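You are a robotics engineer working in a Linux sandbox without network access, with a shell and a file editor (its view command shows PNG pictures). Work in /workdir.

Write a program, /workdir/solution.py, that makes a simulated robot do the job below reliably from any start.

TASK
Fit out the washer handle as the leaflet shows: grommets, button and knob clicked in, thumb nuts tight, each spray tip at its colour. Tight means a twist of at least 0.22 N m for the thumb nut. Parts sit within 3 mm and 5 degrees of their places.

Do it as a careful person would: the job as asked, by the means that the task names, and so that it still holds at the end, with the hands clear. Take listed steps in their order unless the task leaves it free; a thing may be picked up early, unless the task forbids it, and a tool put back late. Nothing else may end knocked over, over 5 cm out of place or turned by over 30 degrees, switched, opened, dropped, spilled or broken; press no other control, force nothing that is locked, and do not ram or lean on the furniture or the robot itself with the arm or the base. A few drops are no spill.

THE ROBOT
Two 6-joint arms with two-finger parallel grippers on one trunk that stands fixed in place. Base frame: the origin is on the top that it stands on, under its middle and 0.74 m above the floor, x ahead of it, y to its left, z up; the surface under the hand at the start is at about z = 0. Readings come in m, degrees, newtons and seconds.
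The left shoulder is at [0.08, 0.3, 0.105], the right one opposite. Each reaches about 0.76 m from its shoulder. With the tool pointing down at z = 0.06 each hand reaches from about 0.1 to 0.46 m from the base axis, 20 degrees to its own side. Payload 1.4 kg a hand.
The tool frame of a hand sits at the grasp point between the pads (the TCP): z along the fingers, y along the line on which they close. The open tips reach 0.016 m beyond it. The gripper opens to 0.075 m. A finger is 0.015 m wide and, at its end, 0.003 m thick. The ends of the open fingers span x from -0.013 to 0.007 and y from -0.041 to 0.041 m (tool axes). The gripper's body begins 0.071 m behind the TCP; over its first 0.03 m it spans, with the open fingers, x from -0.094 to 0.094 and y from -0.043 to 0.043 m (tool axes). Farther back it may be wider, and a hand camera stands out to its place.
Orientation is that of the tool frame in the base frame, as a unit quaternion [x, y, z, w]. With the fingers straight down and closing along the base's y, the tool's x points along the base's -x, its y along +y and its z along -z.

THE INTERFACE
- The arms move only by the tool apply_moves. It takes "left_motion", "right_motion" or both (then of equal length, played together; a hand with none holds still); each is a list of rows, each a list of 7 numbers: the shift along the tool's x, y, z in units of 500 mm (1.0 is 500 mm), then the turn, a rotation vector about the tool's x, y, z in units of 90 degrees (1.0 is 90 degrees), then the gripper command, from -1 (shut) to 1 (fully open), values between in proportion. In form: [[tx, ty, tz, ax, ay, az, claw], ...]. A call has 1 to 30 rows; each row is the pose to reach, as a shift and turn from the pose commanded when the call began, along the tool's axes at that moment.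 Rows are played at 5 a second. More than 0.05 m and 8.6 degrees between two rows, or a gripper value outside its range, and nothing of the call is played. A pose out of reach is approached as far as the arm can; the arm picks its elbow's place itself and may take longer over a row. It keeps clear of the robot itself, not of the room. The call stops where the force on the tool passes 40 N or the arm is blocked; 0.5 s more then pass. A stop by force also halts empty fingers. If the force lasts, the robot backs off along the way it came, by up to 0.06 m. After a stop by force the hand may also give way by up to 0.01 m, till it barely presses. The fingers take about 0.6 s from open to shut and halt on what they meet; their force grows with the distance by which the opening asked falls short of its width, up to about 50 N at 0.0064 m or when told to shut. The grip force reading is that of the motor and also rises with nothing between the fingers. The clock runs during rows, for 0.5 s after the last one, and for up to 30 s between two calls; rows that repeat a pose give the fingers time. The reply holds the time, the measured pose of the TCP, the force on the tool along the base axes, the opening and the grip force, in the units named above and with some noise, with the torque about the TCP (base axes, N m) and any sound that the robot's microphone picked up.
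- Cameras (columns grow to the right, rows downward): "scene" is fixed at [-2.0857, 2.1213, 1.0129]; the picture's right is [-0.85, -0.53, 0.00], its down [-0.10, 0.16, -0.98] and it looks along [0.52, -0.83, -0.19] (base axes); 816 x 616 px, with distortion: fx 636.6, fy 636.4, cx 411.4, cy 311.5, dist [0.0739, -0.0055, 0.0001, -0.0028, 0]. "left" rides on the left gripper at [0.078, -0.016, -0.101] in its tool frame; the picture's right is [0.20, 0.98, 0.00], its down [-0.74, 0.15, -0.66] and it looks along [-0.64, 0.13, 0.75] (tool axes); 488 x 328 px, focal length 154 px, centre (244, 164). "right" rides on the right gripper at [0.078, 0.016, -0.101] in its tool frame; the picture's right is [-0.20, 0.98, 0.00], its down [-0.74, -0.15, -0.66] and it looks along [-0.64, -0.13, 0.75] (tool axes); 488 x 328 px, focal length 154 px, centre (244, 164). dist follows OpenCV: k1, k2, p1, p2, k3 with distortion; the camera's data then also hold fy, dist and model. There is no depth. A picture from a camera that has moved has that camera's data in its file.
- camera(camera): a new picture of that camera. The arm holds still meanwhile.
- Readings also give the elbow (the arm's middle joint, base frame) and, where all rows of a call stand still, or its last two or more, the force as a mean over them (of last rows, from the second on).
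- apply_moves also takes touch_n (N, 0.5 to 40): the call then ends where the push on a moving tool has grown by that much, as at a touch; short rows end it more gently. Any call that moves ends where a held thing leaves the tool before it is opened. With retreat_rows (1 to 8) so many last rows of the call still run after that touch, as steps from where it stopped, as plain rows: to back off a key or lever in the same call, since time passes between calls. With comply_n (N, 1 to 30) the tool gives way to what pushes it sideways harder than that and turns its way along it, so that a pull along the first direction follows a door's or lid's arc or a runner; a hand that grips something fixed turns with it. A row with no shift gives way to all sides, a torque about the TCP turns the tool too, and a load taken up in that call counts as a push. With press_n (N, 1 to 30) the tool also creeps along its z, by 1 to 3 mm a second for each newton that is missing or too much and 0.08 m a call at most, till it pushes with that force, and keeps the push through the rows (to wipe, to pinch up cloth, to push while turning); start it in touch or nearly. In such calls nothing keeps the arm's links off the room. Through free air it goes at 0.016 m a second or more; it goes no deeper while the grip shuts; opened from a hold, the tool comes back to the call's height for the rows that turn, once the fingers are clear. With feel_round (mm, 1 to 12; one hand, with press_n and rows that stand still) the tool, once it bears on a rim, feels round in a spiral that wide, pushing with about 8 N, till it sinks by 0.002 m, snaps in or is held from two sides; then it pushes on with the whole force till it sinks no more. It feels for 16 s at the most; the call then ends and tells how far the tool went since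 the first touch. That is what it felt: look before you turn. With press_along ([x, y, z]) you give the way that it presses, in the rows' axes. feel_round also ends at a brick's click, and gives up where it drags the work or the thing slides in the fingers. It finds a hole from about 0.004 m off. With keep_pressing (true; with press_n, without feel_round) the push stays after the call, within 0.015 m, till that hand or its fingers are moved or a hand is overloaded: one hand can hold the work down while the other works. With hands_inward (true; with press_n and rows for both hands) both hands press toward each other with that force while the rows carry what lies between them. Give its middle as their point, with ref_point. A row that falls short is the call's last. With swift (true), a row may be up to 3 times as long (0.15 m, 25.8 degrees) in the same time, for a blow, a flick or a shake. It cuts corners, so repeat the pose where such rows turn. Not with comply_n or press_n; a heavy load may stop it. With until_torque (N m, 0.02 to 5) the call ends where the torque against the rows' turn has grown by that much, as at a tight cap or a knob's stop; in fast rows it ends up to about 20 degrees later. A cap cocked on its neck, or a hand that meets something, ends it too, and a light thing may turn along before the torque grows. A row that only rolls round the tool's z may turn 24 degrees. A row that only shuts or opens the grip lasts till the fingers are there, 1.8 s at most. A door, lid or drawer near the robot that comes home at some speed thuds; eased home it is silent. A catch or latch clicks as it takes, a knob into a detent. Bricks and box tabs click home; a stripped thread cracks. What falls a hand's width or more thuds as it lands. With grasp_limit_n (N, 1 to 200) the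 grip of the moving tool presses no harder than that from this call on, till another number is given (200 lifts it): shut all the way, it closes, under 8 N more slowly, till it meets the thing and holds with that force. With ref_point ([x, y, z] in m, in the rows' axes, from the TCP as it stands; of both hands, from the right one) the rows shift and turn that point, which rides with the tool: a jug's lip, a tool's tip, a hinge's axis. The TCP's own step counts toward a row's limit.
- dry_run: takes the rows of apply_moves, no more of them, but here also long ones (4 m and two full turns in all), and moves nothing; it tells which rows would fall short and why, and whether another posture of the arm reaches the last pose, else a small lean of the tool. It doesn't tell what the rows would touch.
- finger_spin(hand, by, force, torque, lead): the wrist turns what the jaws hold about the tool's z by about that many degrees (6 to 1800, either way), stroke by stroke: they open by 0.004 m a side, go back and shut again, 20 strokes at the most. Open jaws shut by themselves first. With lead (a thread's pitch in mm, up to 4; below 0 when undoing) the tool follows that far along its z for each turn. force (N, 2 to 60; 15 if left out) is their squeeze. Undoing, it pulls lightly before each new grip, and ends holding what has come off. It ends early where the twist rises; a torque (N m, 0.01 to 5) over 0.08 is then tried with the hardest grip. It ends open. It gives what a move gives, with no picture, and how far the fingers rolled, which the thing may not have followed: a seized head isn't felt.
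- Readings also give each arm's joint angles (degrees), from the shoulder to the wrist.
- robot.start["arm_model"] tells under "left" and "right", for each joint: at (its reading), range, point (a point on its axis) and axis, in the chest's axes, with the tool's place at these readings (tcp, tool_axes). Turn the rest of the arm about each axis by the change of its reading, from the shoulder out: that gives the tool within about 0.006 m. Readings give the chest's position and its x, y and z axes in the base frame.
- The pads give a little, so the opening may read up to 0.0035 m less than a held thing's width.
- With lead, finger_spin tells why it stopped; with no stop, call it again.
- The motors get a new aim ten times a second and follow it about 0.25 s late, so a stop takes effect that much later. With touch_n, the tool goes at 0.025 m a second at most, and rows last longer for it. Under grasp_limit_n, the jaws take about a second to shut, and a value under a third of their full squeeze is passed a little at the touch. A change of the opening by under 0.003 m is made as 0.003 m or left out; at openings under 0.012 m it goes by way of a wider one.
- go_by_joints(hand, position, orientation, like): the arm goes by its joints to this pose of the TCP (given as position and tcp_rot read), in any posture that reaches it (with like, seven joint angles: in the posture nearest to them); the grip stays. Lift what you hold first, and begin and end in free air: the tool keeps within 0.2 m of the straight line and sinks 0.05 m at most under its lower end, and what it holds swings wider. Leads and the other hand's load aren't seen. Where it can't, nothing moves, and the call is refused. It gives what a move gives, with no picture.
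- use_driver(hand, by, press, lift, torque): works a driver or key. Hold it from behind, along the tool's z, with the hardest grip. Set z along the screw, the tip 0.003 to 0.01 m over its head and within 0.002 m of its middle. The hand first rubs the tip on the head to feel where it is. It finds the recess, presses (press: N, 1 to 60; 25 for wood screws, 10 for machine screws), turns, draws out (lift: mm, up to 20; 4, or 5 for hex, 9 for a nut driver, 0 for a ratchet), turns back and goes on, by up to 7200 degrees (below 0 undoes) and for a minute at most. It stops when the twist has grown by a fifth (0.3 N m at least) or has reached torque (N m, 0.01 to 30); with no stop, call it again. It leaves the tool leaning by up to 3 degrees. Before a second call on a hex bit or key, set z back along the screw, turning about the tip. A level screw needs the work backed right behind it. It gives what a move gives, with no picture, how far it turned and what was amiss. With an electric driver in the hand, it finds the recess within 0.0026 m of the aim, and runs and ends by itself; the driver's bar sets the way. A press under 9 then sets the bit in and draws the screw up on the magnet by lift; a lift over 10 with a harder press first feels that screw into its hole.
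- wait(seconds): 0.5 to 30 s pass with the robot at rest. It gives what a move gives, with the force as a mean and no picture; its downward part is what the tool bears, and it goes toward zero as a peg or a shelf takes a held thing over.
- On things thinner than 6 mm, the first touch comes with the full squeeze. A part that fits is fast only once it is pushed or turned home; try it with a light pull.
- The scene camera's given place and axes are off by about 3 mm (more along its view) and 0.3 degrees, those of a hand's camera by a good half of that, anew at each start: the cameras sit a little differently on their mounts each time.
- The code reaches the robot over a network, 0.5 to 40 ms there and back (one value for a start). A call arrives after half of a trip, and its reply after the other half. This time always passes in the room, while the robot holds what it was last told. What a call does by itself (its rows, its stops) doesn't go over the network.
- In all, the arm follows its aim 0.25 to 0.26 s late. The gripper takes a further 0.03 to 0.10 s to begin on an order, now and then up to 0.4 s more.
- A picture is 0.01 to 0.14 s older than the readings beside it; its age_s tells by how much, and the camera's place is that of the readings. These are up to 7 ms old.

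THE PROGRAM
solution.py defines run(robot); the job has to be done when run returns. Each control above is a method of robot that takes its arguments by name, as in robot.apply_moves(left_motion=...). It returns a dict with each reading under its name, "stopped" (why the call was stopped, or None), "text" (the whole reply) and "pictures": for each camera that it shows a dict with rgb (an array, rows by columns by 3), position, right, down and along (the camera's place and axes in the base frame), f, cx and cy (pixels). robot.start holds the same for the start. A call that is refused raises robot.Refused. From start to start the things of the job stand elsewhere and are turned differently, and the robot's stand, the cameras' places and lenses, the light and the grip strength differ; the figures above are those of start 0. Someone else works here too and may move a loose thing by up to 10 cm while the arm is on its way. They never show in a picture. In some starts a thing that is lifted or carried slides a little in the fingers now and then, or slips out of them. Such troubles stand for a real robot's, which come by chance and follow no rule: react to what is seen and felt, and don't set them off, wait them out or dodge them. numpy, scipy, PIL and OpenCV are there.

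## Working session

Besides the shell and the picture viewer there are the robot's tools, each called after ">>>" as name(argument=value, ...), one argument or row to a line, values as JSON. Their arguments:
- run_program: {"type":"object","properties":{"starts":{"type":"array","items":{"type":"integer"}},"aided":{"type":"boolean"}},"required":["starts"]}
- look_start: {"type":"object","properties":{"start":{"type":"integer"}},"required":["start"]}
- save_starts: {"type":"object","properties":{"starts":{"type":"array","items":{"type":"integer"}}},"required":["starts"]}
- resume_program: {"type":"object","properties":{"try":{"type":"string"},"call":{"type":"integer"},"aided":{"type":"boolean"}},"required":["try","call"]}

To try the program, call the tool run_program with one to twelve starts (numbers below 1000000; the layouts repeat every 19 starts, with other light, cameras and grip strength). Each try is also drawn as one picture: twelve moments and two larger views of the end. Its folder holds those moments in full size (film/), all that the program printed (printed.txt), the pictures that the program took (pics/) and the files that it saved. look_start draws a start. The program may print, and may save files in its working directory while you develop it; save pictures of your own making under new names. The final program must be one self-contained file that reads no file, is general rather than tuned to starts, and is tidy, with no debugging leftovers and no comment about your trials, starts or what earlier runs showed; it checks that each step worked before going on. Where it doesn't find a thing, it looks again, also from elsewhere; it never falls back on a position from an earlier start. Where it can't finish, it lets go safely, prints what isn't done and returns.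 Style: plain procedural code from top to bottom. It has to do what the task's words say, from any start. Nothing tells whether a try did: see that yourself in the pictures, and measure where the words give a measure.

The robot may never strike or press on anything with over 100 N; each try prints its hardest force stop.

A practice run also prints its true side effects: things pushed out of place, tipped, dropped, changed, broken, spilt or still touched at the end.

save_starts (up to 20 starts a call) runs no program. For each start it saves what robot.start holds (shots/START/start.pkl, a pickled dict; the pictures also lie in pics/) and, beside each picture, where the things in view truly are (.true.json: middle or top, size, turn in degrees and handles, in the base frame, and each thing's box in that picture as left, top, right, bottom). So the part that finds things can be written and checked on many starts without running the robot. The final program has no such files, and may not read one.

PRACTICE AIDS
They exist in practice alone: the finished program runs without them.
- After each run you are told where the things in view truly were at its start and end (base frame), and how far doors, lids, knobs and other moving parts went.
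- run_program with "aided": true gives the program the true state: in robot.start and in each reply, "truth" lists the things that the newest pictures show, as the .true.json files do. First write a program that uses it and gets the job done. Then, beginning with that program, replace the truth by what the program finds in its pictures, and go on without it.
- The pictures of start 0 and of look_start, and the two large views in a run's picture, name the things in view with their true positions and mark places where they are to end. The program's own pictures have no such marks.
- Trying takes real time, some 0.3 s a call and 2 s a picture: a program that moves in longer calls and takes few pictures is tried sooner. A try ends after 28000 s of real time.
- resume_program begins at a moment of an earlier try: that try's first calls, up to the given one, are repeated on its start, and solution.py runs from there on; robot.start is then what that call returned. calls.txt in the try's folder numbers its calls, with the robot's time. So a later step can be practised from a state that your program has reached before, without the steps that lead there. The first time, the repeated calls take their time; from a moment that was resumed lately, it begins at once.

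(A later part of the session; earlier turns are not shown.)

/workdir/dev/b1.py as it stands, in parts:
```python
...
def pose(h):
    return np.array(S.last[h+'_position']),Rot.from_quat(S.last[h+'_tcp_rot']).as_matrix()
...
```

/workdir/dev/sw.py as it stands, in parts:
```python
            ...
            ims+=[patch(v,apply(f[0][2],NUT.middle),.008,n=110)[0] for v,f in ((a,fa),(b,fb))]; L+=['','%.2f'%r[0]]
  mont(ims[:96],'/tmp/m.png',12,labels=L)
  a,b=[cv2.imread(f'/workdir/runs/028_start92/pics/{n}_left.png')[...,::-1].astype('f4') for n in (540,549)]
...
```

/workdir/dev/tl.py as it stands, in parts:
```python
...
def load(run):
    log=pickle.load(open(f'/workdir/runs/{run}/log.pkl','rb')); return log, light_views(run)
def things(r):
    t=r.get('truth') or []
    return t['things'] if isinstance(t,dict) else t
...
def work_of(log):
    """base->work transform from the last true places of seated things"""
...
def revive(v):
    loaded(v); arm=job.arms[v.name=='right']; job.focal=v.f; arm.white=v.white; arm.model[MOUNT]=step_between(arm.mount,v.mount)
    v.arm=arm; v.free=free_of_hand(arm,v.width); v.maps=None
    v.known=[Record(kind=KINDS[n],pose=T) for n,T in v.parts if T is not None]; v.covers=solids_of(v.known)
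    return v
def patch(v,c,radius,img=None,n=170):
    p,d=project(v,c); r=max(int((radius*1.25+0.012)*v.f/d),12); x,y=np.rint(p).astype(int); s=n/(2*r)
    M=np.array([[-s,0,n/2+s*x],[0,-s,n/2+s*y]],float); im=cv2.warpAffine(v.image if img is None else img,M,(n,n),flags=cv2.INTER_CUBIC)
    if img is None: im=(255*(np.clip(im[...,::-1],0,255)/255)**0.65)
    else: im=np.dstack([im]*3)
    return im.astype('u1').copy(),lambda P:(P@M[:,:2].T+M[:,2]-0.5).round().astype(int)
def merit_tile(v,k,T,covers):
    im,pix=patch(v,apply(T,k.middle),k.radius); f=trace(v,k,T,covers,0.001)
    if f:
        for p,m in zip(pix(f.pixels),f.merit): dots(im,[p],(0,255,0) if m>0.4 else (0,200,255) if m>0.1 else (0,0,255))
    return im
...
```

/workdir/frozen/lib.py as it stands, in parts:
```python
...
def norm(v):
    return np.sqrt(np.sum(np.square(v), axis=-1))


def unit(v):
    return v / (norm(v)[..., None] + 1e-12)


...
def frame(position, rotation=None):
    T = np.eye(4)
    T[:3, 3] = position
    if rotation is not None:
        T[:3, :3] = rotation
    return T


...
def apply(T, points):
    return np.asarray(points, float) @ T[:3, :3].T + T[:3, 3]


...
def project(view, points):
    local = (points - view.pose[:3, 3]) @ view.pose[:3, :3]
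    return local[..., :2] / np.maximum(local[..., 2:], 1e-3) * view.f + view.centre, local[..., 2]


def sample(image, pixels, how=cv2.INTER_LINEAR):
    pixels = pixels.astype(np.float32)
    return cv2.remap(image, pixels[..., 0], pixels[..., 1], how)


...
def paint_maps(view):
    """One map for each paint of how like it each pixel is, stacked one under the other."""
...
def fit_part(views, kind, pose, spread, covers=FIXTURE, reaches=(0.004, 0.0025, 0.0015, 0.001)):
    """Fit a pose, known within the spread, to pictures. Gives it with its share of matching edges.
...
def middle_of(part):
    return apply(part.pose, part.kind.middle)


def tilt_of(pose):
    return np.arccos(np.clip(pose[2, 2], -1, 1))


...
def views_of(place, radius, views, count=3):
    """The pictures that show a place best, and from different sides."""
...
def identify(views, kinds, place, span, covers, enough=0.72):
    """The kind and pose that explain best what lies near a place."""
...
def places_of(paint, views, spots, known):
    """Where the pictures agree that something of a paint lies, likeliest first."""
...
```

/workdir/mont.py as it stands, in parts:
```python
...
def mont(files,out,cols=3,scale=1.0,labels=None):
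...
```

>>> run_program(
  starts=[154,156,168,169,167,165,152,153,157,159],
  aided=true,
)

```text
start 154: the program ran to its end; ended at 1384 s after 929 calls; force stops 0; side effects: none; picture: runs/036_start154/film.png
truly, at the start (base frame, m): washer handle middle [0.339, 0.09, 0.037], turned -90.0 degrees; spray tip middle [0.321, -0.293, 0.029], turned 120.0 degrees; spray tip middle [0.41, -0.25, 0.033], turned -90.0 degrees; spray tip middle [0.393, -0.293, 0.029], turned 90.0 degrees; hose hook middle [0.134, 0.469, 0.028], turned 170.0 degrees; gun holder middle [0.383, 0.35, 0.038], turned -90.0 degrees; tip cleaner middle [0.511, -0.147, 0.021], turned -26.0 degrees; grommet middle [0.328, -0.21, 0.02], turned 2.0 degrees; grommet middle [0.395, -0.17, 0.02], turned -90.0 degrees; grommet middle [0.447, -0.208, 0.02], turned 127.0 degrees; thumb nut middle [0.242, 0.4, 0.021], turned 43.0 degrees; thumb nut middle [0.331, 0.454, 0.021], turned -81.0 degrees; stop button middle [0.365, 0.516, 0.024], turned 8.0 degrees; soap knob middle [0.462, 0.375, 0.021], turned 119.0 degrees; orange t-shirt middle [0.616, -0.284, 0.046], its own corners (two of the hem, then the upper outer ends) [[0.518, -0.241, 0.002], [0.55, -0.26, 0.001], [0.52, -0.324, 0.03], [0.52, -0.309, 0.004]], the middle of its top edge [0.675, -0.305, 0.079], 12% lying open; handle board middle [0.335, 0.09, 0.016], turned -90.0 degrees
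truly, at the end (base frame, m): washer handle middle [0.338, 0.092, 0.037], turned -90.0 degrees; spray tip middle [0.374, 0.092, 0.055], turned -95.0 degrees; spray tip middle [0.374, 0.042, 0.055], turned 133.0 degrees; spray tip middle [0.374, -0.008, 0.055], turned -73.0 degrees; hose hook middle [0.287, 0.237, 0.073], turned -90.0 degrees; gun holder middle [0.276, -0.053, 0.072], turned -91.0 degrees; grommet middle [0.374, 0.092, 0.047], turned -141.0 degrees; grommet middle [0.374, 0.042, 0.047], turned 92.0 degrees; grommet middle [0.374, -0.008, 0.047], turned 113.0 degrees; thumb nut middle [0.255, 0.237, 0.063], turned 2.0 degrees; thumb nut middle [0.254, -0.053, 0.063], turned -178.0 degrees; soap knob middle [0.274, 0.092, 0.056], turned 73.0 degrees; blue tray middle [0.195, 0.53, -0.196], turned -90.0 degrees; folded orange t-shirt middle [0.193, -0.321, -0.17], turned -179.0 degrees; folded orange t-shirt middle [0.198, -0.315, -0.189], turned 179.0 degrees; orange t-shirt middle [0.616, -0.284, 0.046], its own corners (two of the hem, then the upper outer ends) [[0.518, -0.241, 0.002], [0.55, -0.26, 0.001], [0.52, -0.324, 0.03], [0.52, -0.309, 0.004]], the middle of its top edge [0.675, -0.305, 0.079], 12% lying open
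All parts are fitted.
VERDICT [] {'pick ': 19, 'enter ': 21, 'OFF': 4, 'SLIP': 1, 'UNFIT': 1, 'stock': 2, 'examine': 5}
cpu 72 wall 2309 MB 462

start 156: the program ran to its end; ended at 1504 s after 1031 calls; force stops 0; side effects: none; picture: runs/036_start156/film.png
truly, at the start (base frame, m): washer handle middle [0.339, 0.14, 0.037], turned -90.0 degrees; spray tip middle [0.336, -0.238, 0.029], turned -67.0 degrees; spray tip middle [0.382, -0.234, 0.029], turned -3.0 degrees; spray tip middle [0.365, -0.173, 0.029], turned 71.0 degrees; hose hook middle [0.232, 0.433, 0.04], turned 103.0 degrees; gun holder middle [0.443, 0.387, 0.038], turned -89.0 degrees; tip cleaner middle [0.439, -0.268, 0.033], turned -172.0 degrees; grommet middle [0.335, -0.12, 0.02], turned -90.0 degrees; grommet middle [0.4, -0.094, 0.02], turned 92.0 degrees; grommet middle [0.446, -0.144, 0.02], turned -160.0 degrees; thumb nut middle [0.274, 0.527, 0.021], turned -164.0 degrees; thumb nut middle [0.339, 0.504, 0.021], turned 22.0 degrees; stop button middle [0.361, 0.589, 0.013], turned -127.0 degrees; soap knob middle [0.493, 0.528, 0.021], turned 146.0 degrees; orange t-shirt middle [0.616, -0.234, 0.046], its own corners (two of the hem, then the upper outer ends) [[0.518, -0.191, 0.002], [0.55, -0.21, 0.001], [0.52, -0.274, 0.03], [0.52, -0.259, 0.004]], the middle of its top edge [0.675, -0.255, 0.079], 12% lying open; blue tray middle [0.195, 0.58, -0.196], turned -90.0 degrees
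truly, at the end (base frame, m): washer handle middle [0.338, 0.142, 0.037], turned -90.0 degrees; spray tip middle [0.374, 0.242, 0.055], turned -40.0 degrees; spray tip middle [0.375, 0.192, 0.055], turned 12.0 degrees; spray tip middle [0.374, 0.142, 0.055], turned -164.0 degrees; spray tip middle [0.373, 0.092, 0.055], turned 32.0 degrees; hose hook middle [0.288, 0.288, 0.073], turned -90.0 degrees; gun holder middle [0.275, -0.002, 0.072], turned -91.0 degrees; tip cleaner middle [0.274, 0.077, 0.049], turned -92.0 degrees; grommet middle [0.373, 0.042, 0.047], turned 163.0 degrees; grommet middle [0.374, 0.142, 0.047], turned -53.0 degrees; grommet middle [0.374, 0.192, 0.047], turned -57.0 degrees; grommet middle [0.375, 0.242, 0.047], turned 172.0 degrees; grommet middle [0.374, 0.092, 0.047], turned -135.0 degrees; thumb nut middle [0.253, -0.002, 0.063], turned 76.0 degrees; thumb nut middle [0.255, 0.288, 0.063], turned -58.0 degrees; soap knob middle [0.274, 0.143, 0.056], turned 81.0 degrees
All parts are fitted.
VERDICT ['soap knob unseen'] {'pick ': 21, 'enter ': 30, 'NOT ENT': 1, 'OFF': 2, 'SLIP': 1, 'UNFIT': 6, 'stock': 2, 'examine': 6}
cpu 69 wall 2372 MB 447

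start 168: the program ran to its end; ended at 1562 s after 1126 calls; force stops 0; side effects: none; picture: runs/036_start168/film.png
truly, at the start (base frame, m): washer handle middle [0.339, 0.09, 0.037], turned -90.0 degrees; spray tip middle [0.316, -0.28, 0.029], turned 70.0 degrees; spray tip middle [0.41, -0.25, 0.033], turned -90.0 degrees; spray tip middle [0.124, -0.25, 0.017], turned 75.0 degrees; spray tip middle [0.36, -0.25, 0.033], turned -90.0 degrees; hose hook middle [0.152, 0.487, 0.028], turned 0.0 degrees; gun holder middle [0.383, 0.35, 0.038], turned -90.0 degrees; tip cleaner middle [0.347, -0.215, 0.033], turned -2.0 degrees; grommet middle [0.278, -0.191, 0.02], turned -149.0 degrees; grommet middle [0.335, -0.17, 0.02], turned -90.0 degrees; grommet middle [0.422, -0.195, 0.02], turned -179.0 degrees; grommet middle [0.473, -0.177, 0.02], turned 138.0 degrees; thumb nut middle [0.152, 0.395, 0.009], turned 59.0 degrees; thumb nut middle [0.29, 0.43, 0.021], turned -90.0 degrees; stop button middle [0.318, 0.495, 0.024], turned 133.0 degrees; soap knob middle [0.461, 0.448, 0.021], turned 116.0 degrees
truly, at the end (base frame, m): washer handle middle [0.338, 0.092, 0.037], turned -90.0 degrees; spray tip middle [0.374, 0.141, 0.055], turned -31.0 degrees; spray tip middle [0.374, 0.092, 0.055], turned 146.0 degrees; spray tip middle [0.374, 0.041, 0.055], turned -54.0 degrees; spray tip middle [0.374, -0.008, 0.055], turned -67.0 degrees; hose hook middle [0.287, 0.237, 0.073], turned -91.0 degrees; gun holder middle [0.277, -0.053, 0.072], turned -90.0 degrees; tip cleaner middle [0.273, 0.026, 0.049], turned -10.0 degrees; grommet middle [0.374, -0.009, 0.047], turned -169.0 degrees; grommet middle [0.375, 0.141, 0.047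], turned -116.0 degrees; grommet middle [0.374, 0.041, 0.047], turned -152.0 degrees; grommet middle [0.374, 0.091, 0.047], turned 178.0 degrees; thumb nut middle [0.255, 0.237, 0.063], turned 61.0 degrees; thumb nut middle [0.254, -0.053, 0.063], turned 119.0 degrees; soap knob middle [0.274, 0.092, 0.056], turned 53.0 degrees; blue tray middle [0.195, 0.53, -0.196], turned -90.0 degrees
All parts are fitted.
VERDICT ['stop button unseen', 'soap knob unseen'] {'pick ': 22, 'enter ': 36, 'NOT ENT': 1, 'OFF': 5, 'stock': 1, 'examine': 8}
cpu 85 wall 2573 MB 366

start 169: the program ran to its end; ended at 1360 s after 931 calls; force stops 0; side effects: none; picture: runs/036_start169/film.png
truly, at the start (base frame, m): washer handle middle [0.339, 0.09, 0.037], turned -90.0 degrees; spray tip middle [0.332, -0.293, 0.023], turned -179.0 degrees; spray tip middle [0.423, -0.279, 0.029], turned -74.0 degrees; spray tip middle [0.376, -0.293, 0.029], turned -41.0 degrees; hose hook middle [0.202, 0.484, 0.04], turned -95.0 degrees; gun holder middle [0.437, 0.411, 0.038], turned -30.0 degrees; grommet middle [0.361, -0.219, 0.02], turned -80.0 degrees; grommet middle [0.387, -0.162, 0.02], turned 75.0 degrees; grommet middle [0.455, -0.17, 0.02], turned -90.0 degrees; thumb nut middle [0.19, 0.372, 0.021], turned -29.0 degrees; thumb nut middle [0.29, 0.43, 0.021], turned -90.0 degrees; stop button middle [0.34, 0.44, 0.024], turned -55.0 degrees; soap knob middle [0.4, 0.509, 0.021], turned -159.0 degrees; orange t-shirt middle [0.616, -0.284, 0.046], its own corners (two of the hem, then the upper outer ends) [[0.518, -0.241, 0.002], [0.55, -0.26, 0.001], [0.52, -0.324, 0.03], [0.52, -0.309, 0.004]], the middle of its top edge [0.675, -0.305, 0.079], 12%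 lying open; handle board middle [0.335, 0.09, 0.016], turned -90.0 degrees; handle panel leaflet middle [0.617, 0.105, 0.133], turned -90.0 degrees
truly, at the end (base frame, m): washer handle middle [0.337, 0.093, 0.037], turned -90.0 degrees; hose hook middle [0.287, 0.238, 0.073], turned -91.0 degrees; gun holder middle [0.277, -0.051, 0.072], turned -90.0 degrees; thumb nut middle [0.255, 0.238, 0.063], turned -119.0 degrees; thumb nut middle [0.253, -0.052, 0.063], turned -177.0 degrees; soap knob middle [0.274, 0.093, 0.056], turned 126.0 degrees; blue tray middle [0.195, 0.53, -0.196], turned -90.0 degrees; folded orange t-shirt middle [0.193, -0.321, -0.17], turned -179.0 degrees; folded orange t-shirt middle [0.198, -0.315, -0.189], turned 179.0 degrees
All parts are fitted.
VERDICT [] {'pick ': 18, 'enter ': 23, 'OFF': 3, 'stock': 1, 'examine': 5}
cpu 88 wall 2356 MB 439

start 167: the program ran to its end; ended at 1334 s after 896 calls; force stops 0; side effects: none; picture: runs/036_start167/film.png
truly, at the start (base frame, m): washer handle middle [0.339, -0.01, 0.037], turned -90.0 degrees; spray tip middle [0.302, -0.383, 0.029], turned -39.0 degrees; spray tip middle [0.41, -0.35, 0.033], turned -90.0 degrees; spray tip middle [0.392, -0.398, 0.029], turned -144.0 degrees; gun holder middle [0.449, 0.282, 0.038], turned 161.0 degrees; tip cleaner middle [0.34, -0.289, 0.033], turned -57.0 degrees; grommet middle [0.161, -0.308, 0.008], turned 129.0 degrees; grommet middle [0.291, -0.296, 0.02], turned 106.0 degrees; grommet middle [0.338, -0.248, 0.02], turned 6.0 degrees; grommet middle [0.398, -0.295, 0.02], turned 111.0 degrees; grommet middle [0.468, -0.317, 0.02], turned -127.0 degrees; thumb nut middle [0.2, 0.416, 0.021], turned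 -30.0 degrees; thumb nut middle [0.328, 0.412, 0.021], turned -42.0 degrees; stop button middle [0.403, 0.407, 0.024], turned -21.0 degrees; soap knob middle [0.486, 0.38, 0.021], turned 148.0 degrees; orange t-shirt middle [0.616, -0.384, 0.046], its own corners (two of the hem, then the upper outer ends) [[0.518, -0.341, 0.002], [0.55, -0.36, 0.001], [0.52, -0.424, 0.03], [0.52, -0.409, 0.004]], the middle of its top edge [0.675, -0.405, 0.079], 12% lying open
truly, at the end (base frame, m): washer handle middle [0.337, -0.009, 0.037], turned -91.0 degrees; spray tip middle [0.374, 0.091, 0.055], turned 81.0 degrees; spray tip middle [0.373, 0.041, 0.055], turned -39.0 degrees; spray tip middle [0.373, -0.01, 0.055], turned -75.0 degrees; spray tip middle [0.373, -0.06, 0.055], turned -104.0 degrees; gun holder middle [0.275, -0.153, 0.072], turned -91.0 degrees; tip cleaner middle [0.272, -0.074, 0.049], turned -8.0 degrees; grommet middle [0.373, -0.109, 0.047], turned -73.0 degrees; grommet middle [0.373, -0.059, 0.047], turned -164.0 degrees; thumb nut middle [0.252, -0.153, 0.063], turned 172.0 degrees; thumb nut middle [0.255, 0.137, 0.063], turned 168.0 degrees; stop button middle [0.274, 0.057, 0.048], turned -88.0 degrees; soap knob middle [0.273, -0.008, 0.056], turned 87.0 degrees; folded orange t-shirt middle [0.193, -0.421, -0.17], turned -179.0 degrees; folded orange t-shirt middle [0.198, -0.415, -0.189], turned 179.0 degrees; blue tray middle [0.195, 0.43, -0.196], turned -90.0 degrees
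All parts are fitted.
VERDICT [] {'pick ': 20, 'enter ': 20, 'OFF': 1, 'SLIP': 1, 'UNFIT': 3, 'stock': 1, 'examine': 5}
cpu 86 wall 2307 MB 425

start 165: the program ran to its end; ended at 1738 s after 1255 calls; force stops 0; side effects: none; picture: runs/036_start165/film.png
truly, at the start (base frame, m): washer handle middle [0.339, 0.19, 0.037], turned -90.0 degrees; spray tip middle [0.345, -0.197, 0.029], turned -119.0 degrees; spray tip middle [0.41, -0.15, 0.033], turned -90.0 degrees; spray tip middle [0.382, -0.196, 0.029], turned -2.0 degrees; hose hook middle [0.252, 0.452, 0.04], turned 88.0 degrees; gun holder middle [0.468, 0.61, 0.038], turned 83.0 degrees; tip cleaner middle [0.484, -0.178, 0.033], turned -169.0 degrees; grommet middle [0.335, -0.07, 0.02], turned -90.0 degrees; grommet middle [0.409, -0.055, 0.02], turned 134.0 degrees; grommet middle [0.455, -0.07, 0.02], turned -90.0 degrees; thumb nut middle [0.222, 0.596, 0.021], turned -92.0 degrees; thumb nut middle [0.304, 0.589, 0.021], turned 118.0 degrees; stop button middle [0.351, 0.658, 0.012], turned 129.0 degrees; soap knob middle [0.489, 0.515, 0.021], turned -167.0 degrees; handle board middle [0.335, 0.19, 0.016], turned -90.0 degrees; handle panel leaflet middle [0.615, 0.201, 0.133], turned -89.0 degrees
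truly, at the end (base frame, m): washer handle middle [0.337, 0.191, 0.037], turned -90.0 degrees; spray tip middle [0.373, 0.241, 0.055], turned -54.0 degrees; spray tip middle [0.374, 0.192, 0.055], turned -43.0 degrees; spray tip middle [0.374, 0.141, 0.055], turned 30.0 degrees; spray tip middle [0.374, 0.092, 0.055], turned -59.0 degrees; hose hook middle [0.286, 0.337, 0.073], turned -90.0 degrees; gun holder middle [0.276, 0.047, 0.072], turned -89.0 degrees; tip cleaner middle [0.273, 0.126, 0.049], turned -176.0 degrees; grommet middle [0.374, 0.091, 0.047], turned 38.0 degrees; grommet middle [0.374, 0.141, 0.047], turned -98.0 degrees; grommet middle [0.374, 0.241, 0.047], turned -54.0 degrees; grommet middle [0.374, 0.191, 0.047], turned -88.0 degrees; thumb nut middle [0.254, 0.046, 0.063], turned 119.0 degrees; thumb nut middle [0.254, 0.336, 0.063], turned 60.0 degrees; soap knob middle [0.274, 0.191, 0.056], turned 137.0 degrees; handle board middle [0.335, 0.19, 0.016], turned -90.0 degrees
All parts are fitted.
VERDICT ['stop button unseen', 'soap knob unseen'] {'pick ': 25, 'enter ': 41, 'NOT ENT': 2, 'STOP': 1, 'OFF': 4, 'SLIP': 1, 'UNFIT': 4, 'stock': 1, 'examine': 8}
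cpu 104 wall 2825 MB 460

start 152: the program ran to its end; ended at 1418 s after 993 calls; force stops 0; side effects: none; picture: runs/036_start152/film.png
truly, at the start (base frame, m): washer handle middle [0.289, 0.24, 0.037], turned -90.0 degrees; spray tip middle [0.36, -0.1, 0.033], turned -90.0 degrees; spray tip middle [0.341, -0.137, 0.029], turned 57.0 degrees; hose hook middle [0.07, 0.601, 0.016], turned -71.0 degrees; gun holder middle [0.246, 0.671, 0.039], turned -31.0 degrees; grommet middle [0.428, -0.066, 0.02], turned 51.0 degrees; thumb nut middle [0.177, 0.551, 0.021], turned 11.0 degrees; thumb nut middle [0.266, 0.553, 0.021], turned -134.0 degrees; stop button middle [0.361, 0.576, 0.024], turned 117.0 degrees; soap knob middle [0.406, 0.652, 0.021], turned 64.0 degrees; handle panel leaflet middle [0.563, 0.258, 0.133], turned -91.0 degrees; handle board middle [0.285, 0.24, 0.016], turned -90.0 degrees; orange t-shirt middle [0.566, -0.134, 0.046], its own corners (two of the hem, then the upper outer ends) [[0.468, -0.091, 0.002], [0.5, -0.11, 0.001], [0.47, -0.174, 0.03], [0.47, -0.159, 0.004]], the middle of its top edge [0.625, -0.155, 0.079], 12% lying open; folded orange t-shirt middle [0.143, -0.171, -0.17], turned -179.0 degrees; folded orange t-shirt middle [0.148, -0.165, -0.189], turned 179.0 degrees
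truly, at the end (base frame, m): washer handle middle [0.287, 0.24, 0.037], turned -90.0 degrees; spray tip middle [0.323, 0.291, 0.055], turned -31.0 degrees; spray tip middle [0.323, 0.241, 0.055], turned 116.0 degrees; spray tip middle [0.324, 0.191, 0.055], turned 110.0 degrees; spray tip middle [0.324, 0.141, 0.055], turned -46.0 degrees; hose hook middle [0.236, 0.385, 0.073], turned -90.0 degrees; gun holder middle [0.228, 0.096, 0.072], turned -90.0 degrees; tip cleaner middle [0.224, 0.176, 0.049], turned 116.0 degrees; grommet middle [0.324, 0.141, 0.047], turned -111.0 degrees; grommet middle [0.324, 0.241, 0.047], turned -42.0 degrees; grommet middle [0.324, 0.291, 0.047], turned 1.0 degrees; grommet middle [0.324, 0.191, 0.047], turned 95.0 degrees; thumb nut middle [0.203, 0.385, 0.063], turned -62.0 degrees; thumb nut middle [0.204, 0.095, 0.063], turned 51.0 degrees; soap knob middle [0.224, 0.24, 0.056], turned 1.0 degrees; handle board middle [0.285, 0.24, 0.016], turned -90.0 degrees
All parts are fitted.
VERDICT ['soap knob unseen'] {'pick ': 18, 'enter ': 19, 'OFF': 3, 'stock': 2, 'examine': 4}
cpu 72 wall 2463 MB 216

start 153: the program ran to its end; ended at 2974 s after 1596 calls; force stops 0; side effects: none; picture: runs/036_start153/film.png
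truly, at the start (base frame, m): washer handle middle [0.339, 0.09, 0.037], turned -90.0 degrees; spray tip middle [0.325, -0.296, 0.029], turned -104.0 degrees; spray tip middle [0.408, -0.229, 0.033], turned 10.0 degrees; spray tip middle [0.131, -0.238, 0.017], turned 179.0 degrees; spray tip middle [0.36, -0.25, 0.033], turned -90.0 degrees; spray tip middle [0.262, -0.229, 0.033], turned -50.0 degrees; hose hook middle [0.152, 0.416, 0.035], turned 71.0 degrees; gun holder middle [0.383, 0.35, 0.038], turned -90.0 degrees; tip cleaner middle [0.393, -0.295, 0.033], turned 14.0 degrees; grommet middle [0.219, -0.145, 0.02], turned -176.0 degrees; grommet middle [0.308, -0.211, 0.02], turned -176.0 degrees; grommet middle [0.335, -0.17, 0.02], turned -90.0 degrees; grommet middle [0.395, -0.17, 0.02], turned -90.0 degrees; grommet middle [0.438, -0.173, 0.02], turned -15.0 degrees; thumb nut middle [0.26, 0.511, 0.021], turned 60.0 degrees; thumb nut middle [0.301, 0.44, 0.021], turned -27.0 degrees
truly, at the end (base frame, m): washer handle middle [0.337, 0.09, 0.037], turned -90.0 degrees; spray tip middle [0.408, -0.207, 0.023], turned 1.0 degrees; spray tip middle [0.131, -0.238, 0.017], turned 179.0 degrees; spray tip middle [0.36, -0.25, 0.033], turned -90.0 degrees; spray tip middle [0.261, -0.207, 0.023], turned 0.0 degrees; hose hook middle [0.285, 0.236, 0.073], turned -90.0 degrees; gun holder middle [0.276, -0.054, 0.072], turned -90.0 degrees; tip cleaner middle [0.393, -0.295, 0.033], turned 14.0 degrees; grommet middle [0.373, 0.14, 0.047], turned -173.0 degrees; grommet middle [0.374, -0.01, 0.047], turned 143.0 degrees; grommet middle [0.373, 0.19, 0.047], turned -42.0 degrees; grommet middle [0.373, 0.09, 0.047], turned -62.0 degrees; grommet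 middle [0.373, 0.04, 0.047], turned 20.0 degrees; thumb nut middle [0.254, -0.055, 0.063], turned -60.0 degrees; thumb nut middle [0.253, 0.235, 0.063], turned -57.0 degrees; stop button middle [0.273, 0.155, 0.048], turned -126.0 degrees
Not done: red spray tip, yellow spray tip, green spray tip, white spray tip, blue spray tip, tip cleaner.
VERDICT ['soap knob unseen', 'yellow spray tip unseen', 'green spray tip unseen', 'white spray tip unseen', 'blue spray tip unseen', 'tip cleaner unseen'] {'pick ': 27, 'enter ': 23, 'NO PLAN': 9, 'STOP': 2, 'OFF': 3, 'SLIP': 1, 'UNFIT': 22, 'stock': 23, 'examine': 27, 'pop': 1}
cpu 480 wall 4283 MB 477

start 157: the program ran to its end; ended at 1382 s after 993 calls; force stops 0; side effects: none; picture: runs/036_start157/film.png
truly, at the start (base frame, m): washer handle middle [0.339, 0.09, 0.037], turned -90.0 degrees; spray tip middle [0.425, -0.281, 0.029], turned 119.0 degrees; spray tip middle [0.355, -0.212, 0.029], turned -167.0 degrees; hose hook middle [0.124, 0.448, 0.028], turned -161.0 degrees; gun holder middle [0.457, 0.476, 0.038], turned -16.0 degrees; tip cleaner middle [0.342, -0.298, 0.033], turned -65.0 degrees; grommet middle [0.333, -0.15, 0.02], turned 132.0 degrees; grommet middle [0.392, -0.158, 0.02], turned -113.0 degrees; grommet middle [0.455, -0.17, 0.02], turned -90.0 degrees; thumb nut middle [0.257, 0.347, 0.021], turned 74.0 degrees; thumb nut middle [0.311, 0.478, 0.021], turned -97.0 degrees; stop button middle [0.342, 0.42, 0.024], turned 20.0 degrees; soap knob middle [0.484, 0.334, 0.021], turned -75.0 degrees; orange t-shirt middle [0.616, -0.284, 0.046], its own corners (two of the hem, then the upper outer ends) [[0.518, -0.241, 0.002], [0.55, -0.26, 0.001], [0.52,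 -0.324, 0.03], [0.52, -0.309, 0.004]], the middle of its top edge [0.675, -0.305, 0.079], 12% lying open; handle board middle [0.335, 0.09, 0.016], turned -90.0 degrees; handle panel leaflet middle [0.618, 0.103, 0.133], turned -89.0 degrees
truly, at the end (base frame, m): washer handle middle [0.338, 0.091, 0.037], turned -90.0 degrees; spray tip middle [0.375, 0.191, 0.055], turned -4.0 degrees; spray tip middle [0.375, 0.141, 0.055], turned 97.0 degrees; spray tip middle [0.375, 0.091, 0.055], turned -151.0 degrees; spray tip middle [0.375, 0.04, 0.055], turned 174.0 degrees; hose hook middle [0.287, 0.237, 0.073], turned -90.0 degrees; gun holder middle [0.277, -0.054, 0.072], turned -90.0 degrees; tip cleaner middle [0.274, 0.025, 0.049], turned -1.0 degrees; grommet middle [0.375, -0.009, 0.047], turned 42.0 degrees; grommet middle [0.375, 0.141, 0.047], turned -53.0 degrees; grommet middle [0.375, 0.191, 0.047], turned 178.0 degrees; grommet middle [0.375, 0.041, 0.047], turned -170.0 degrees; grommet middle [0.375, 0.091, 0.047], turned -15.0 degrees; thumb nut middle [0.255, 0.236, 0.063], turned 4.0 degrees; thumb nut middle [0.255, -0.054, 0.063], turned 133.0 degrees; soap knob middle [0.275, 0.091, 0.056], turned -99.0 degrees
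All parts are fitted.
VERDICT ['stop button unseen', 'soap knob unseen'] {'pick ': 19, 'enter ': 26, 'OFF': 1, 'stock': 2, 'examine': 4}
cpu 69 wall 2374 MB 222

start 159: the program ran to its end; ended at 1338 s after 917 calls; force stops 0; side effects: none; picture: runs/036_start159/film.png
truly, at the start (base frame, m): washer handle middle [0.339, 0.09, 0.037], turned -90.0 degrees; spray tip middle [0.302, -0.21, 0.029], turned -11.0 degrees; spray tip middle [0.382, -0.22, 0.029], turned -49.0 degrees; spray tip middle [0.34, -0.295, 0.029], turned 10.0 degrees; hose hook middle [0.204, 0.39, 0.04], turned -99.0 degrees; gun holder middle [0.368, 0.52, 0.038], turned 177.0 degrees; tip cleaner middle [0.406, -0.308, 0.033], turned -125.0 degrees; grommet middle [0.335, -0.17, 0.02], turned -90.0 degrees; grommet middle [0.392, -0.144, 0.02], turned -4.0 degrees; grommet middle [0.455, -0.17, 0.02], turned -90.0 degrees; thumb nut middle [0.212, 0.46, 0.021], turned -156.0 degrees; thumb nut middle [0.294, 0.537, 0.016], turned 178.0 degrees; stop button middle [0.326, 0.422, 0.024], turned 103.0 degrees; soap knob middle [0.418, 0.333, 0.021], turned 37.0 degrees; orange t-shirt middle [0.616, -0.284, 0.046], its own corners (two of the hem, then the upper outer ends) [[0.518, -0.241, 0.002], [0.55, -0.26, 0.001], [0.52, -0.324, 0.03], [0.52, -0.309, 0.004]], the middle of its top edge [0.675, -0.305, 0.079], 12% lying open; handle board middle [0.335, 0.09, 0.016], turned -90.0 degrees
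truly, at the end (base frame, m): washer handle middle [0.337, 0.09, 0.037], turned -90.0 degrees; spray tip middle [0.374, 0.19, 0.055], turned 25.0 degrees; spray tip middle [0.374, 0.14, 0.055], turned -77.0 degrees; hose hook middle [0.287, 0.235, 0.073], turned -90.0 degrees; gun holder middle [0.276, -0.054, 0.072], turned -90.0 degrees; grommet middle [0.373, -0.01, 0.047], turned -73.0 degrees; grommet middle [0.374, 0.19, 0.047], turned -41.0 degrees; grommet middle [0.374, 0.14, 0.047], turned -67.0 degrees; grommet middle [0.374, 0.09, 0.047], turned -24.0 degrees; grommet middle [0.374, 0.04, 0.047], turned -63.0 degrees; thumb nut middle [0.254, 0.236, 0.063], turned 121.0 degrees; soap knob middle [0.274, 0.091, 0.056], turned -6.0 degrees; blue tray middle [0.195, 0.53, -0.196], turned -90.0 degrees
All parts are fitted.
VERDICT [] {'pick ': 19, 'enter ': 21, 'OFF': 4, 'SLIP': 1, 'UNFIT': 2, 'stock': 1, 'examine': 4}
cpu 85 wall 2278 MB 572
```

```bash
cd /workdir; cut -c1-420 runs/036_start153/notes.txt
```

```text
#68 v23 stock 23 missing ['stop button']
#119 v31 pick grommet left 3.6 lean24 0.90 [0.3 0.3 -0.1] e [-0.5 0.4 -1.8] w22.1 grip 0.56 [0.7 -1.3 0.2] wide hand 0.56 hand 0.60 [-0.2 -0.4 -1.4] 0 hand 0.60 [0.1 0.2 -3.1] 1 SLIP enter [1.2 0.8 -1.7] t2.6 hand 0.58 OFF 1.3 hand 0.67 hand 0.65 enter [-1.0 0.6 -3.5] t0.5 2:1.4
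#133 v33 seen1 0.85 [-0.0 -0.0 1.1] t1 push 5:1.4 11:-0.9 snap0 16:-2.4
#133 v33 == grommet True 227
#149 v36 pick grommet left 1.7 lean16 0.89 [0.2 0.5 -0.1] e [0.0 -0.1 -0.6] w21.4 grip 0.48 [-0.1 -1.4 0.1] hand 0.11 GONE
#155 v38 examine grommet 0.87 [-94.8 -232.8 19.3] t0
#170 v39 pick grommet left 2.0 lean8 0.73 [0.3 -1.0 -0.1] e [-0.1 -0.1 -4.9]
#176 v41 examine grommet 0.84 [-94.7 -232.2 19.3] t0
#205 v46 pick grommet left 2.5 lean8 0.81 [0.5 -1.1 -0.0] e [0.2 0.3 -0.4] w23.7 grip 0.59 [-0.9 -1.8 0.1] wide hand 0.73 hand 0.71 hand 0.71 enter [-0.0 -0.3 -5.7] t1.3 2:-0.7
#218 v48 seen1 0.76 [0.0 0.1 0.8] t0 push 5:1.8 11:-1.2 snap1 16:-3.3
#218 v48 == grommet True 342
#240 v53 pick grommet right 3.0 lean24 0.91 [-0.2 0.2 -0.1] e [0.8 0.8 0.4] w23.0 grip 0.73 [0.6 -0.6 0.1] hand 0.77 hand 0.63 hand 0.77 enter [0.7 -0.2 -5.2] t0.5 2:-1.6
#250 v55 seen1 0.89 [0.1 0.0 0.6] t1 push 5:-1.5 11:-1.8 snap2 16:-4.3
#250 v55 == grommet True 377
#298 v66 pick grommet right 1.8 lean16 0.91 [-0.2 0.2 -0.1] e [-0.4 -0.4 0.9] w23.0 grip 0.68 [0.0 0.5 -0.1] hand 0.74 [0.3 -0.3 0.5] 1 wide hand 0.71 hand 0.61 [0.1 -0.1 1.0] 1 enter [1.5 -1.1 -0.6] t1.1 hand 0.56 [0.4 -0.2 0.6] 1 hand 0.68 enter [-0.4 -0.4 -2.4] t1.2 hand 0.55 hand 0.71 enter [0.7 0.8 -2.0] t1.3 hand 0.60 hand 0.72 enter [-1.4 -0.2 -3.8] t1.5 2:-2.0
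#311 v68 seen1 0.85 [0.0 0.0 0.8] t0 push 5:-0.5 11:-1.7 snap3 16:-5.0
#311 v68 == grommet True 432
#394 v82 pick grommet right 1.4 lean8 0.84 [-0.1 0.0 -0.1] e [0.1 0.0 -0.6] w23.4 grip 0.61 [0.4 -1.1 0.0] hand 0.74 [-0.0 0.3 0.6] 0 hand 0.81 hand 0.77 enter [0.9 0.4 -0.9] t0.2 hand 0.69 hand 0.75 enter [-0.4 0.1 -1.0] t0.3 hand 0.71 hand 0.79 enter [1.3 0.3 -1.3] t0.5 hand 0.77 hand 0.75 enter [0.6 1.1 -1.2] t0.6 hand 0.65 [-0.0 0.4 0.5] 1 OFF 1.7 hand 0.56 hand 0.71 [0.0 0.3 0.5] 0 enter [-0.8 -1.7 -3.6] t0.1 2:
#407 v84 seen1 0.80 [0.1 0.0 1.2] t1 push 5:-1.1 11:-1.8 snap4 16:-3.9
#407 v84 == grommet True 516
#445 v98 stock 14 missing ['stop button']
#469 v106 stock 8 missing []
#474 v108 wide examine stop button 0.44 [57.3 44.8 59.4] t142
#489 v109 pick stop button left 14.6 lean14 0.83 [1.2 2.9 -0.2] e [1.0 0.3 0.4] STOP stopped in row 2 (left hand): the held thing left the tool; the commanded pose is now the measured one w0.0
#493 v111 examine stop button 0.42 [58.0 55.4 62.0] t130
#500 v112 pick stop button left 13.5 lean2 0.68 [-2.5 -3.8 -0.3] e [0.4 -0.3 0.8] w0.0
#504 v114 examine stop button 0.43 [49.8 43.8 60.6] t130
#510 v117 pick stop button left 13.7 lean2 0.27 [0.3 -1.7 -0.2] examine stop button 0.45 [49.1 48.3 60.9] t149
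#520 v120 pick stop button right 16.1 lean22 0.31 [1.4 -1.3 0.0] examine stop button 0.46 [47.1 46.0 61.2] t139
#529 v123 pick stop button left 13.4 lean30 0.09 [0.4 0.7 0.0] examine stop button 0.66 [59.5 49.5 53.6] t173
#543 v124 pick stop button left 34.2 lean39 0.87 [0.2 0.4 -0.2] e [-2.2 -2.0 6.4]
#548 v126 examine stop button 0.54 [59.3 49.3 52.7] t170
#562 v127 pick stop button left 33.5 lean26 0.87 [0.7 0.9 0.1] e [-2.5 -3.4 3.0]
#567 v129 examine stop button 0.72 [60.1 48.8 49.5] t176
#581 v130 pick stop button left 35.1 lean34 0.87 [0.1 0.9 0.2] e [0.4 3.1 7.8]
#586 v132 examine stop button 0.51 [58.3 48.4 58.3] t180
#604 v135 pick stop button right 21.4 lean36 0.89 [1.2 1.1 -0.2] e [-0.9 -0.7 0.4] w25.6 grip 0.85 [0.1 -0.6 -0.1] pop1 down 0 1.0 [-176.0 -107.6 15.2] t96 2.6 UNFIT 132 0.31 hand 0.80
#611 v137 examine stop button 0.53 [-177.8 -89.0 10.8] t180
#624 v141 NO PLAN stop button stock 4 missing []
#624 v141 NO PLAN stop button == stop button False 1016
#636 v146 wide seen2 0.30 [-0.0 0.0 -3.4] t2 wide examine grommet 0.40 [64.5 52.6 62.3] t122
#650 v152 wide stock 6 missing ['grommet']
#686 v167 wide UNFIT 24 0.00 UNFIT 0 0.00 stock 15 missing []
#690 v169 NO PLAN grommet examine grommet 0.33 [-227.2 -396.6 7.7] t0
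#700 v174 stock 5 missing []
#705 v176 NO PLAN grommet examine grommet 0.49 [-226.0 -377.7 11.7] t87
#717 v181 NO PLAN grommet UNFIT 22 0.00 stock 5 missing []
#717 v181 NO PLAN grommet == grommet False 1234
#729 v186 NO PLAN grommet UNFIT 0 0.00 stock 5 missing ['grommet']
#747 v192 UNFIT 42 0.36 stock 6 missing ['grommet', 'stop button', 'hose hook']
#764 v197 stock 5 missing ['stop button', 'hose hook']
#772 v201 stock 4 missing []
#777 v203 examine grommet 0.77 [-177.5 -87.5 12.7] t94
#792 v207 pick grommet left 8.2 lean14 0.80 [0.1 1.0 -0.3] e [-0.1 -0.1 -0.3] w21.8 grip 0.64 [0.3 0.3 -0.0] hand 0.57 down 1 0.0 [-176.0 -127.6 5.5] t36 2.1 UNFIT 93 0.41 hand 0.51
#796 v209 wide examine grommet 0.79 [-176.7 -123.3 7.1] t1
#818 v214 pick grommet left 1.0 lean1 0.82 [0.6 0.7 0.0] e [-0.4 -0.1 0.6] w21.8 grip 0.75 [0.1 -0.4 -0.1] hand 0.68 wide hand 0.85 wide hand 0.76 enter [-0.1 -0.3 -6.4] t0.5 2:-1.2
#830 v216 wide seen1 0.80 [0.0 -0.1 0.3] t1 push 5:1.9 11:-0.9 snap1 16:-2.5
#830 v216 == grommet True 1482
#835 v218 wide examine soap knob 0.81 [90.2 402.2 21.0] t0
#863 v222 pick soap knob left 1.0 lean0 0.86 [0.5 0.2 -0.2] e [0.9 0.2 -0.0] w28.2 grip 0.76 [-0.3 -0.1 -0.0] hand 0.76 hand 0.81 [0.2 -0.2 0.6] 0 enter [-1.3 -0.7 -8.0] t2.3 4:2.0 9:-0.6 snap6 13:-1.9
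#863 v222 == soap knob True 1520
#869 v224 NO PLAN stop button UNFIT 30 0.31 UNFIT 0 0.00 examine stop button 0.33 [-280.6 206.1 11.7] t180
#885 v229 UNFIT 68 0.34 wide stock 5 missing ['stop button']
#922 v243 stock 14 missing ['stop button']
#940 v250 stock 7 missing []
#944 v252 examine stop button 0.29 [72.0 -88.5 60.5] t140
#959 v258 wide stock 6 missing []
#963 v260 wide examine stop button 0.12 [-25.6 24.0 60.0] t129
#974 v265 stock 5 missing []
#978 v267 wide examine stop button 0.45 [48.4 -46.6 61.1] t128
#985 v270 pick stop button left 14.1 lean15 0.14 [-0.2 -0.4 -0.1] examine stop button 0.36 [53.5 -42.5 57.5] t180
#999 v275 stock 5 missing ['stop button']
#1033 v288 UNFIT 0 0.00 wide stock 13 missing ['stop button']
#1052 v295 wide stock 7 missing ['stop button']
#1095 v311 UNFIT 0 0.00 UNFIT 0 0.00 UNFIT 0 0.00 UNFIT 0 0.00 UNFIT 0 0.00 UNFIT 0 0.00 UNFIT 0 0.00 UNFIT 0 0.00 UNFIT 0 0.00 UNFIT 0 0.00 UNFIT 0 0.00 stock 16 missing []
#1102 v313 NO PLAN stop button examine stop button 0.34 [-252.6 -365.9 11.8] t180
#1114 v317 STOP right hand out of reach, approached as far as the arm can: row 10 (row 10: the arm would meet the robot's body; short by 0.004 m and 3.0 degrees) stock 4 missing ['stop button']
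#1149 v330 stock 13 missing []
#1154 v332 examine stop button 0.70 [39.6 388.3 23.5] t0
#1161 v335 pick stop button left 0.9 lean0 0.37 [0.1 0.1 0.0] examine stop button 0.60 [38.8 388.3 24.1] t0
#1191 v341 pick stop button left 0.9 lean0 0.37 [0.4 -0.3 0.0] e [-0.3 0.9 0.0] w25.3 grip 0.64 [-0.2 -0.3 -0.0] hand 0.61 hand 0.52 enter [-0.0 -0.1 0.4] t1.3 hand 0.53 hand 0.61 enter [-2.5 0.2 -8.1] t2.9 4:1.8
#1204 v345 seen1 0.32 [-0.0 -0.1 -0.7] t1 seen2 0.69 [-0.0 0.2 1.3] t1 push snap5 5:0.9
#1204 v345 == stop button True 2310
#1211 v347 examine hose hook 0.83 [-163.0 325.9 35.1] t16
#1236 v352 pick hose hook left 1.4 lean8 0.82 [-0.3 -0.2 -0.5] e [0.5 -0.5 0.2] w31.0 grip 0.87 [-0.5 -0.4 0.1] hand 0.80 hand 0.73 enter [-1.8 0.3 -7.2] t2.9 4:-1.5 hand 0.77 [-0.1 -0.1 0.9] 1
#1237 v353 seen1 0.74 [-1.2 0.8 -0.6] t0
#1237 v353 == hose hook True 2356
#1264 v358 pick gun holder left 1.7 lean16 0.78 [0.8 0.9 -0.0] e [-0.7 0.9 -0.1] w42.9 grip 0.82 [-0.5 0.2 0.0] hand 0.87 hand 0.82 enter [0.5 0.5 -8.9] t1.7 4:-0.5 hand 0.79 [-0.0 0.0 0.6] 0
#1265 v359 seen1 0.74 [-0.6 0.3 0.6] t0
#1265 v359 == gun holder True 2385
#1293 v365 wide pick thumb nut left 0.7 lean0 0.89 [-0.1 -0.8 0.0] e [-1.1 0.4 0.0] w32.6 grip 0.84 [0.8 0.3 0.0] hand 0.81 hand 0.48 enter [0.5 -0.9 0.4] t0.9 hand 0.78 hand 0.42 enter [-2.5 -0.2 -6.2] t3.1 4:0.5
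#1395 v371 seen1 0.53 [-0.0 -0.0 2.6] t0 strokes left 2.4 -320 120 -0.09 -0.10 -0.11 -0.10 -0.18 -0.14 0.05 0.03 -0.02 -0.04 -0.02 -0.02 -0.04 -0.03 -0.00 0.04 -0.05 0.13 0.54 free -0.10
#1402 v374 realign 3 [1.0 -0.0] -0.13
#1402 v374 == thumb nut True 2634
#1427 v379 pick thumb nut left 0.9 lean8 0.89 [0.4 -0.2 0.0] e [0.9 -0.1 -0.2] w32.6 grip 0.76 [-0.1 0.5 0.0] hand 0.68 hand 0.75 enter [0.7 0.8 -1.0] t0.2 hand 0.65 [-0.1 -0.2 0.6] 0 urged [0.2 -0.2 -6.2] 4:1.4
#1527 v385 seen1 0.82 [-0.0 0.0 6.6] t1 strokes left 2.4 0 120 -0.03 0.03 0.01 -0.01 -0.00 -0.05 -0.03 -0.02 0.02 -0.00 -0.02 0.04 -0.02 0.05 0.03 -0.01 0.02 0.10 0.47 free -0.00
#1535 v388 realign 3 [-0.2 -0.7] -0.06
#1535 v388 == thumb nut True 2882
#1567 v394 pick red spray tip right 5.8 lean40 0.87 [-0.8 0.2 -0.1] e [-0.1 0.2 0.3] w19.2 grip 0.66 [-0.0 -0.1 -0.0] hand 0.62 OFF 1.6 hand 0.62 hand 0.54 enter [-0.1 -0.4 -1.6] t1.4 wide hand 0.28 urged [-1.4 -2.2 -14.8] 4:0.9 8:-1.6
#1567 v394 == red spray tip False 2924
#1567 v394 == yellow spray tip False 2924
#1567 v394 == green spray tip False 2924
#1567 v394 == white spray tip False 2924
#1567 v394 == blue spray tip False 2924
#1567 v394 == red spray tip False 2924
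#1567 v394 == yellow spray tip False 2924
#1567 v394 == green spray tip False 2924
#1567 v394 == white spray tip False 2924
#1567 v394 == blue spray tip False 2924
#1567 v394 == tip cleaner False 2924
#1567 v394 == tip cleaner False 2924
#1575 v398 stop button seen3 0.44 [0.3 0.3 0.5] t2 soap knob seen3 0.85 [-0.1 0.1 0.5] t0 hose hook seen3 0.74 [-0.3 1.7 -0.6] t1 gun holder seen2 0.69 [-0.0 -0.1 -1.3] t1 thumb nut seen3 0.54 [-0.1 0.0 1.1] t1 thumb nut seen2 0.90 [-0.1 -0.1 0.4] t0
#1575 v398 == red spray tip False 2934
#1575 v398 == yellow spray tip False 2934
#1575 v398 == green spray tip False 2934
#1575 v398 == white spray tip False 2934
#1575 v398 == blue spray tip False 2934
#1575 v398 == tip cleaner False 2934
#1585 v402 stop button seen3 0.49 [0.1 0.4 1.0] t2 soap knob seen3 0.84 [-0.2 0.1 0.3] t1 hose hook seen3 0.76 [-0.6 1.3 0.1] t1 gun holder seen3 0.62 [-0.5 0.5 -0.4] t1 thumb nut seen3 0.51 [-0.1 -0.2 1.2] t1 thumb nut seen3 0.90 [-0.1 0.1 1.3] t0
#1585 v402 == red spray tip False 2954
#1585 v402 == yellow spray tip False 2954
#1585 v402 == green spray tip False 2954
#1585 v402 == white spray tip False 2954
#1585 v402 == blue spray tip False 2954
#1585 v402 == tip cleaner False 2954
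#1596 v407 stop button seen3 0.52 [0.0 0.2 0.8] t1 soap knob seen3 0.86 [-0.1 0.1 0.3] t1 hose hook seen3 0.76 [-0.7 1.5 0.2] t1 gun holder seen3 0.71 [-0.4 0.6 -0.3] t1 thumb nut seen3 0.53 [-0.1 -0.1 1.0] t1 thumb nut seen3 0.91 [-0.1 -0.0 0.8] t0
```

```bash
cd /workdir/dev; cat > _e.py <<'E'
from tl import *
log,views=load('036_start153'); W=work_of(log)
last=None
for i,(n,k,r) in enumerate(log):
    for t in things(r):
        if 'button' in t['name']:
            p=apply(W,t['centre'])*1e3
            if last is None or norm(p-last)>3: print(i,n,p.round(1),t.get('tilt')); last=p
V=[revive(v) for v in views[:23] if hasattr(v,'pose')]
for a in job.arms: a.white=[v.white for v in views[30:] if v.name==a.name][0]; print(a.white)
c=np.array([0.0396,0.3883,0.0235]); T=frame(c)@frame(-BUTTON.middle)
near=views_of(c,BUTTON.radius,V,6); print([v.k for v in near])
near+= [revive(views[k]) for k in (330,331,332)]
ims=[]
for v in near:
    f=fit_part([v],BUTTON,T,STANDING); print(v.k,'%.2f'%f.share,f.seen,middle_of(f)*1e3)
    M=np.split(paint_maps(v),len(PAINTS))
    im,_=patch(v,c,BUTTON.radius); ims+=[im,merit_tile(v,BUTTON,f.pose,FIXTURE),patch(v,c,BUTTON.radius,M[RED])[0],patch(v,c,BUTTON.radius,M[BLACK])[0]]
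    p=project(v,apply(f.pose,[0,0,0.023]))[0]; print('   top',sample(v.image,p[None,None]).round(), 'side', sample(v.image,project(v,apply(f.pose,[0,0,0.014])+0.0134*unit((v.pose[:3,3]-c)*[1,1,0]))[0][None,None]).round())
mont(ims,'/tmp/m.png',8)
f=identify(near[:6],[BUTTON],c,0.009,FIXTURE); print(f.share,middle_of(f)*1e3,tilt_of(f.pose)/DEG)
spots=np.array([(x,y,z) for x in np.arange(0,0.08,0.006) for y in np.arange(0.35,0.43,0.006) for z in (0.021,0.036)])
for paint in (RED,BLACK): print(paint,places_of(paint,V,spots,[]))
E
python _e.py
```

```text
21 camera [ 42.  388.1  24. ] 0
1167 apply_moves [ 41.  388.1  59. ] 0
1168 apply_moves [-39.2  62.4  65. ] 2
1193 camera [-40.2  64.4  49. ] 0Traceback (most recent call last):
  File "/workdir/dev/_e.py", line 10, in <module>
    for a in job.arms: a.white=[v.white for v in views[30:] if v.name==a.name][0]; print(a.white)
                                ^^^^^^^
AttributeError: 'types.SimpleNamespace' object has no attribute 'white'
```

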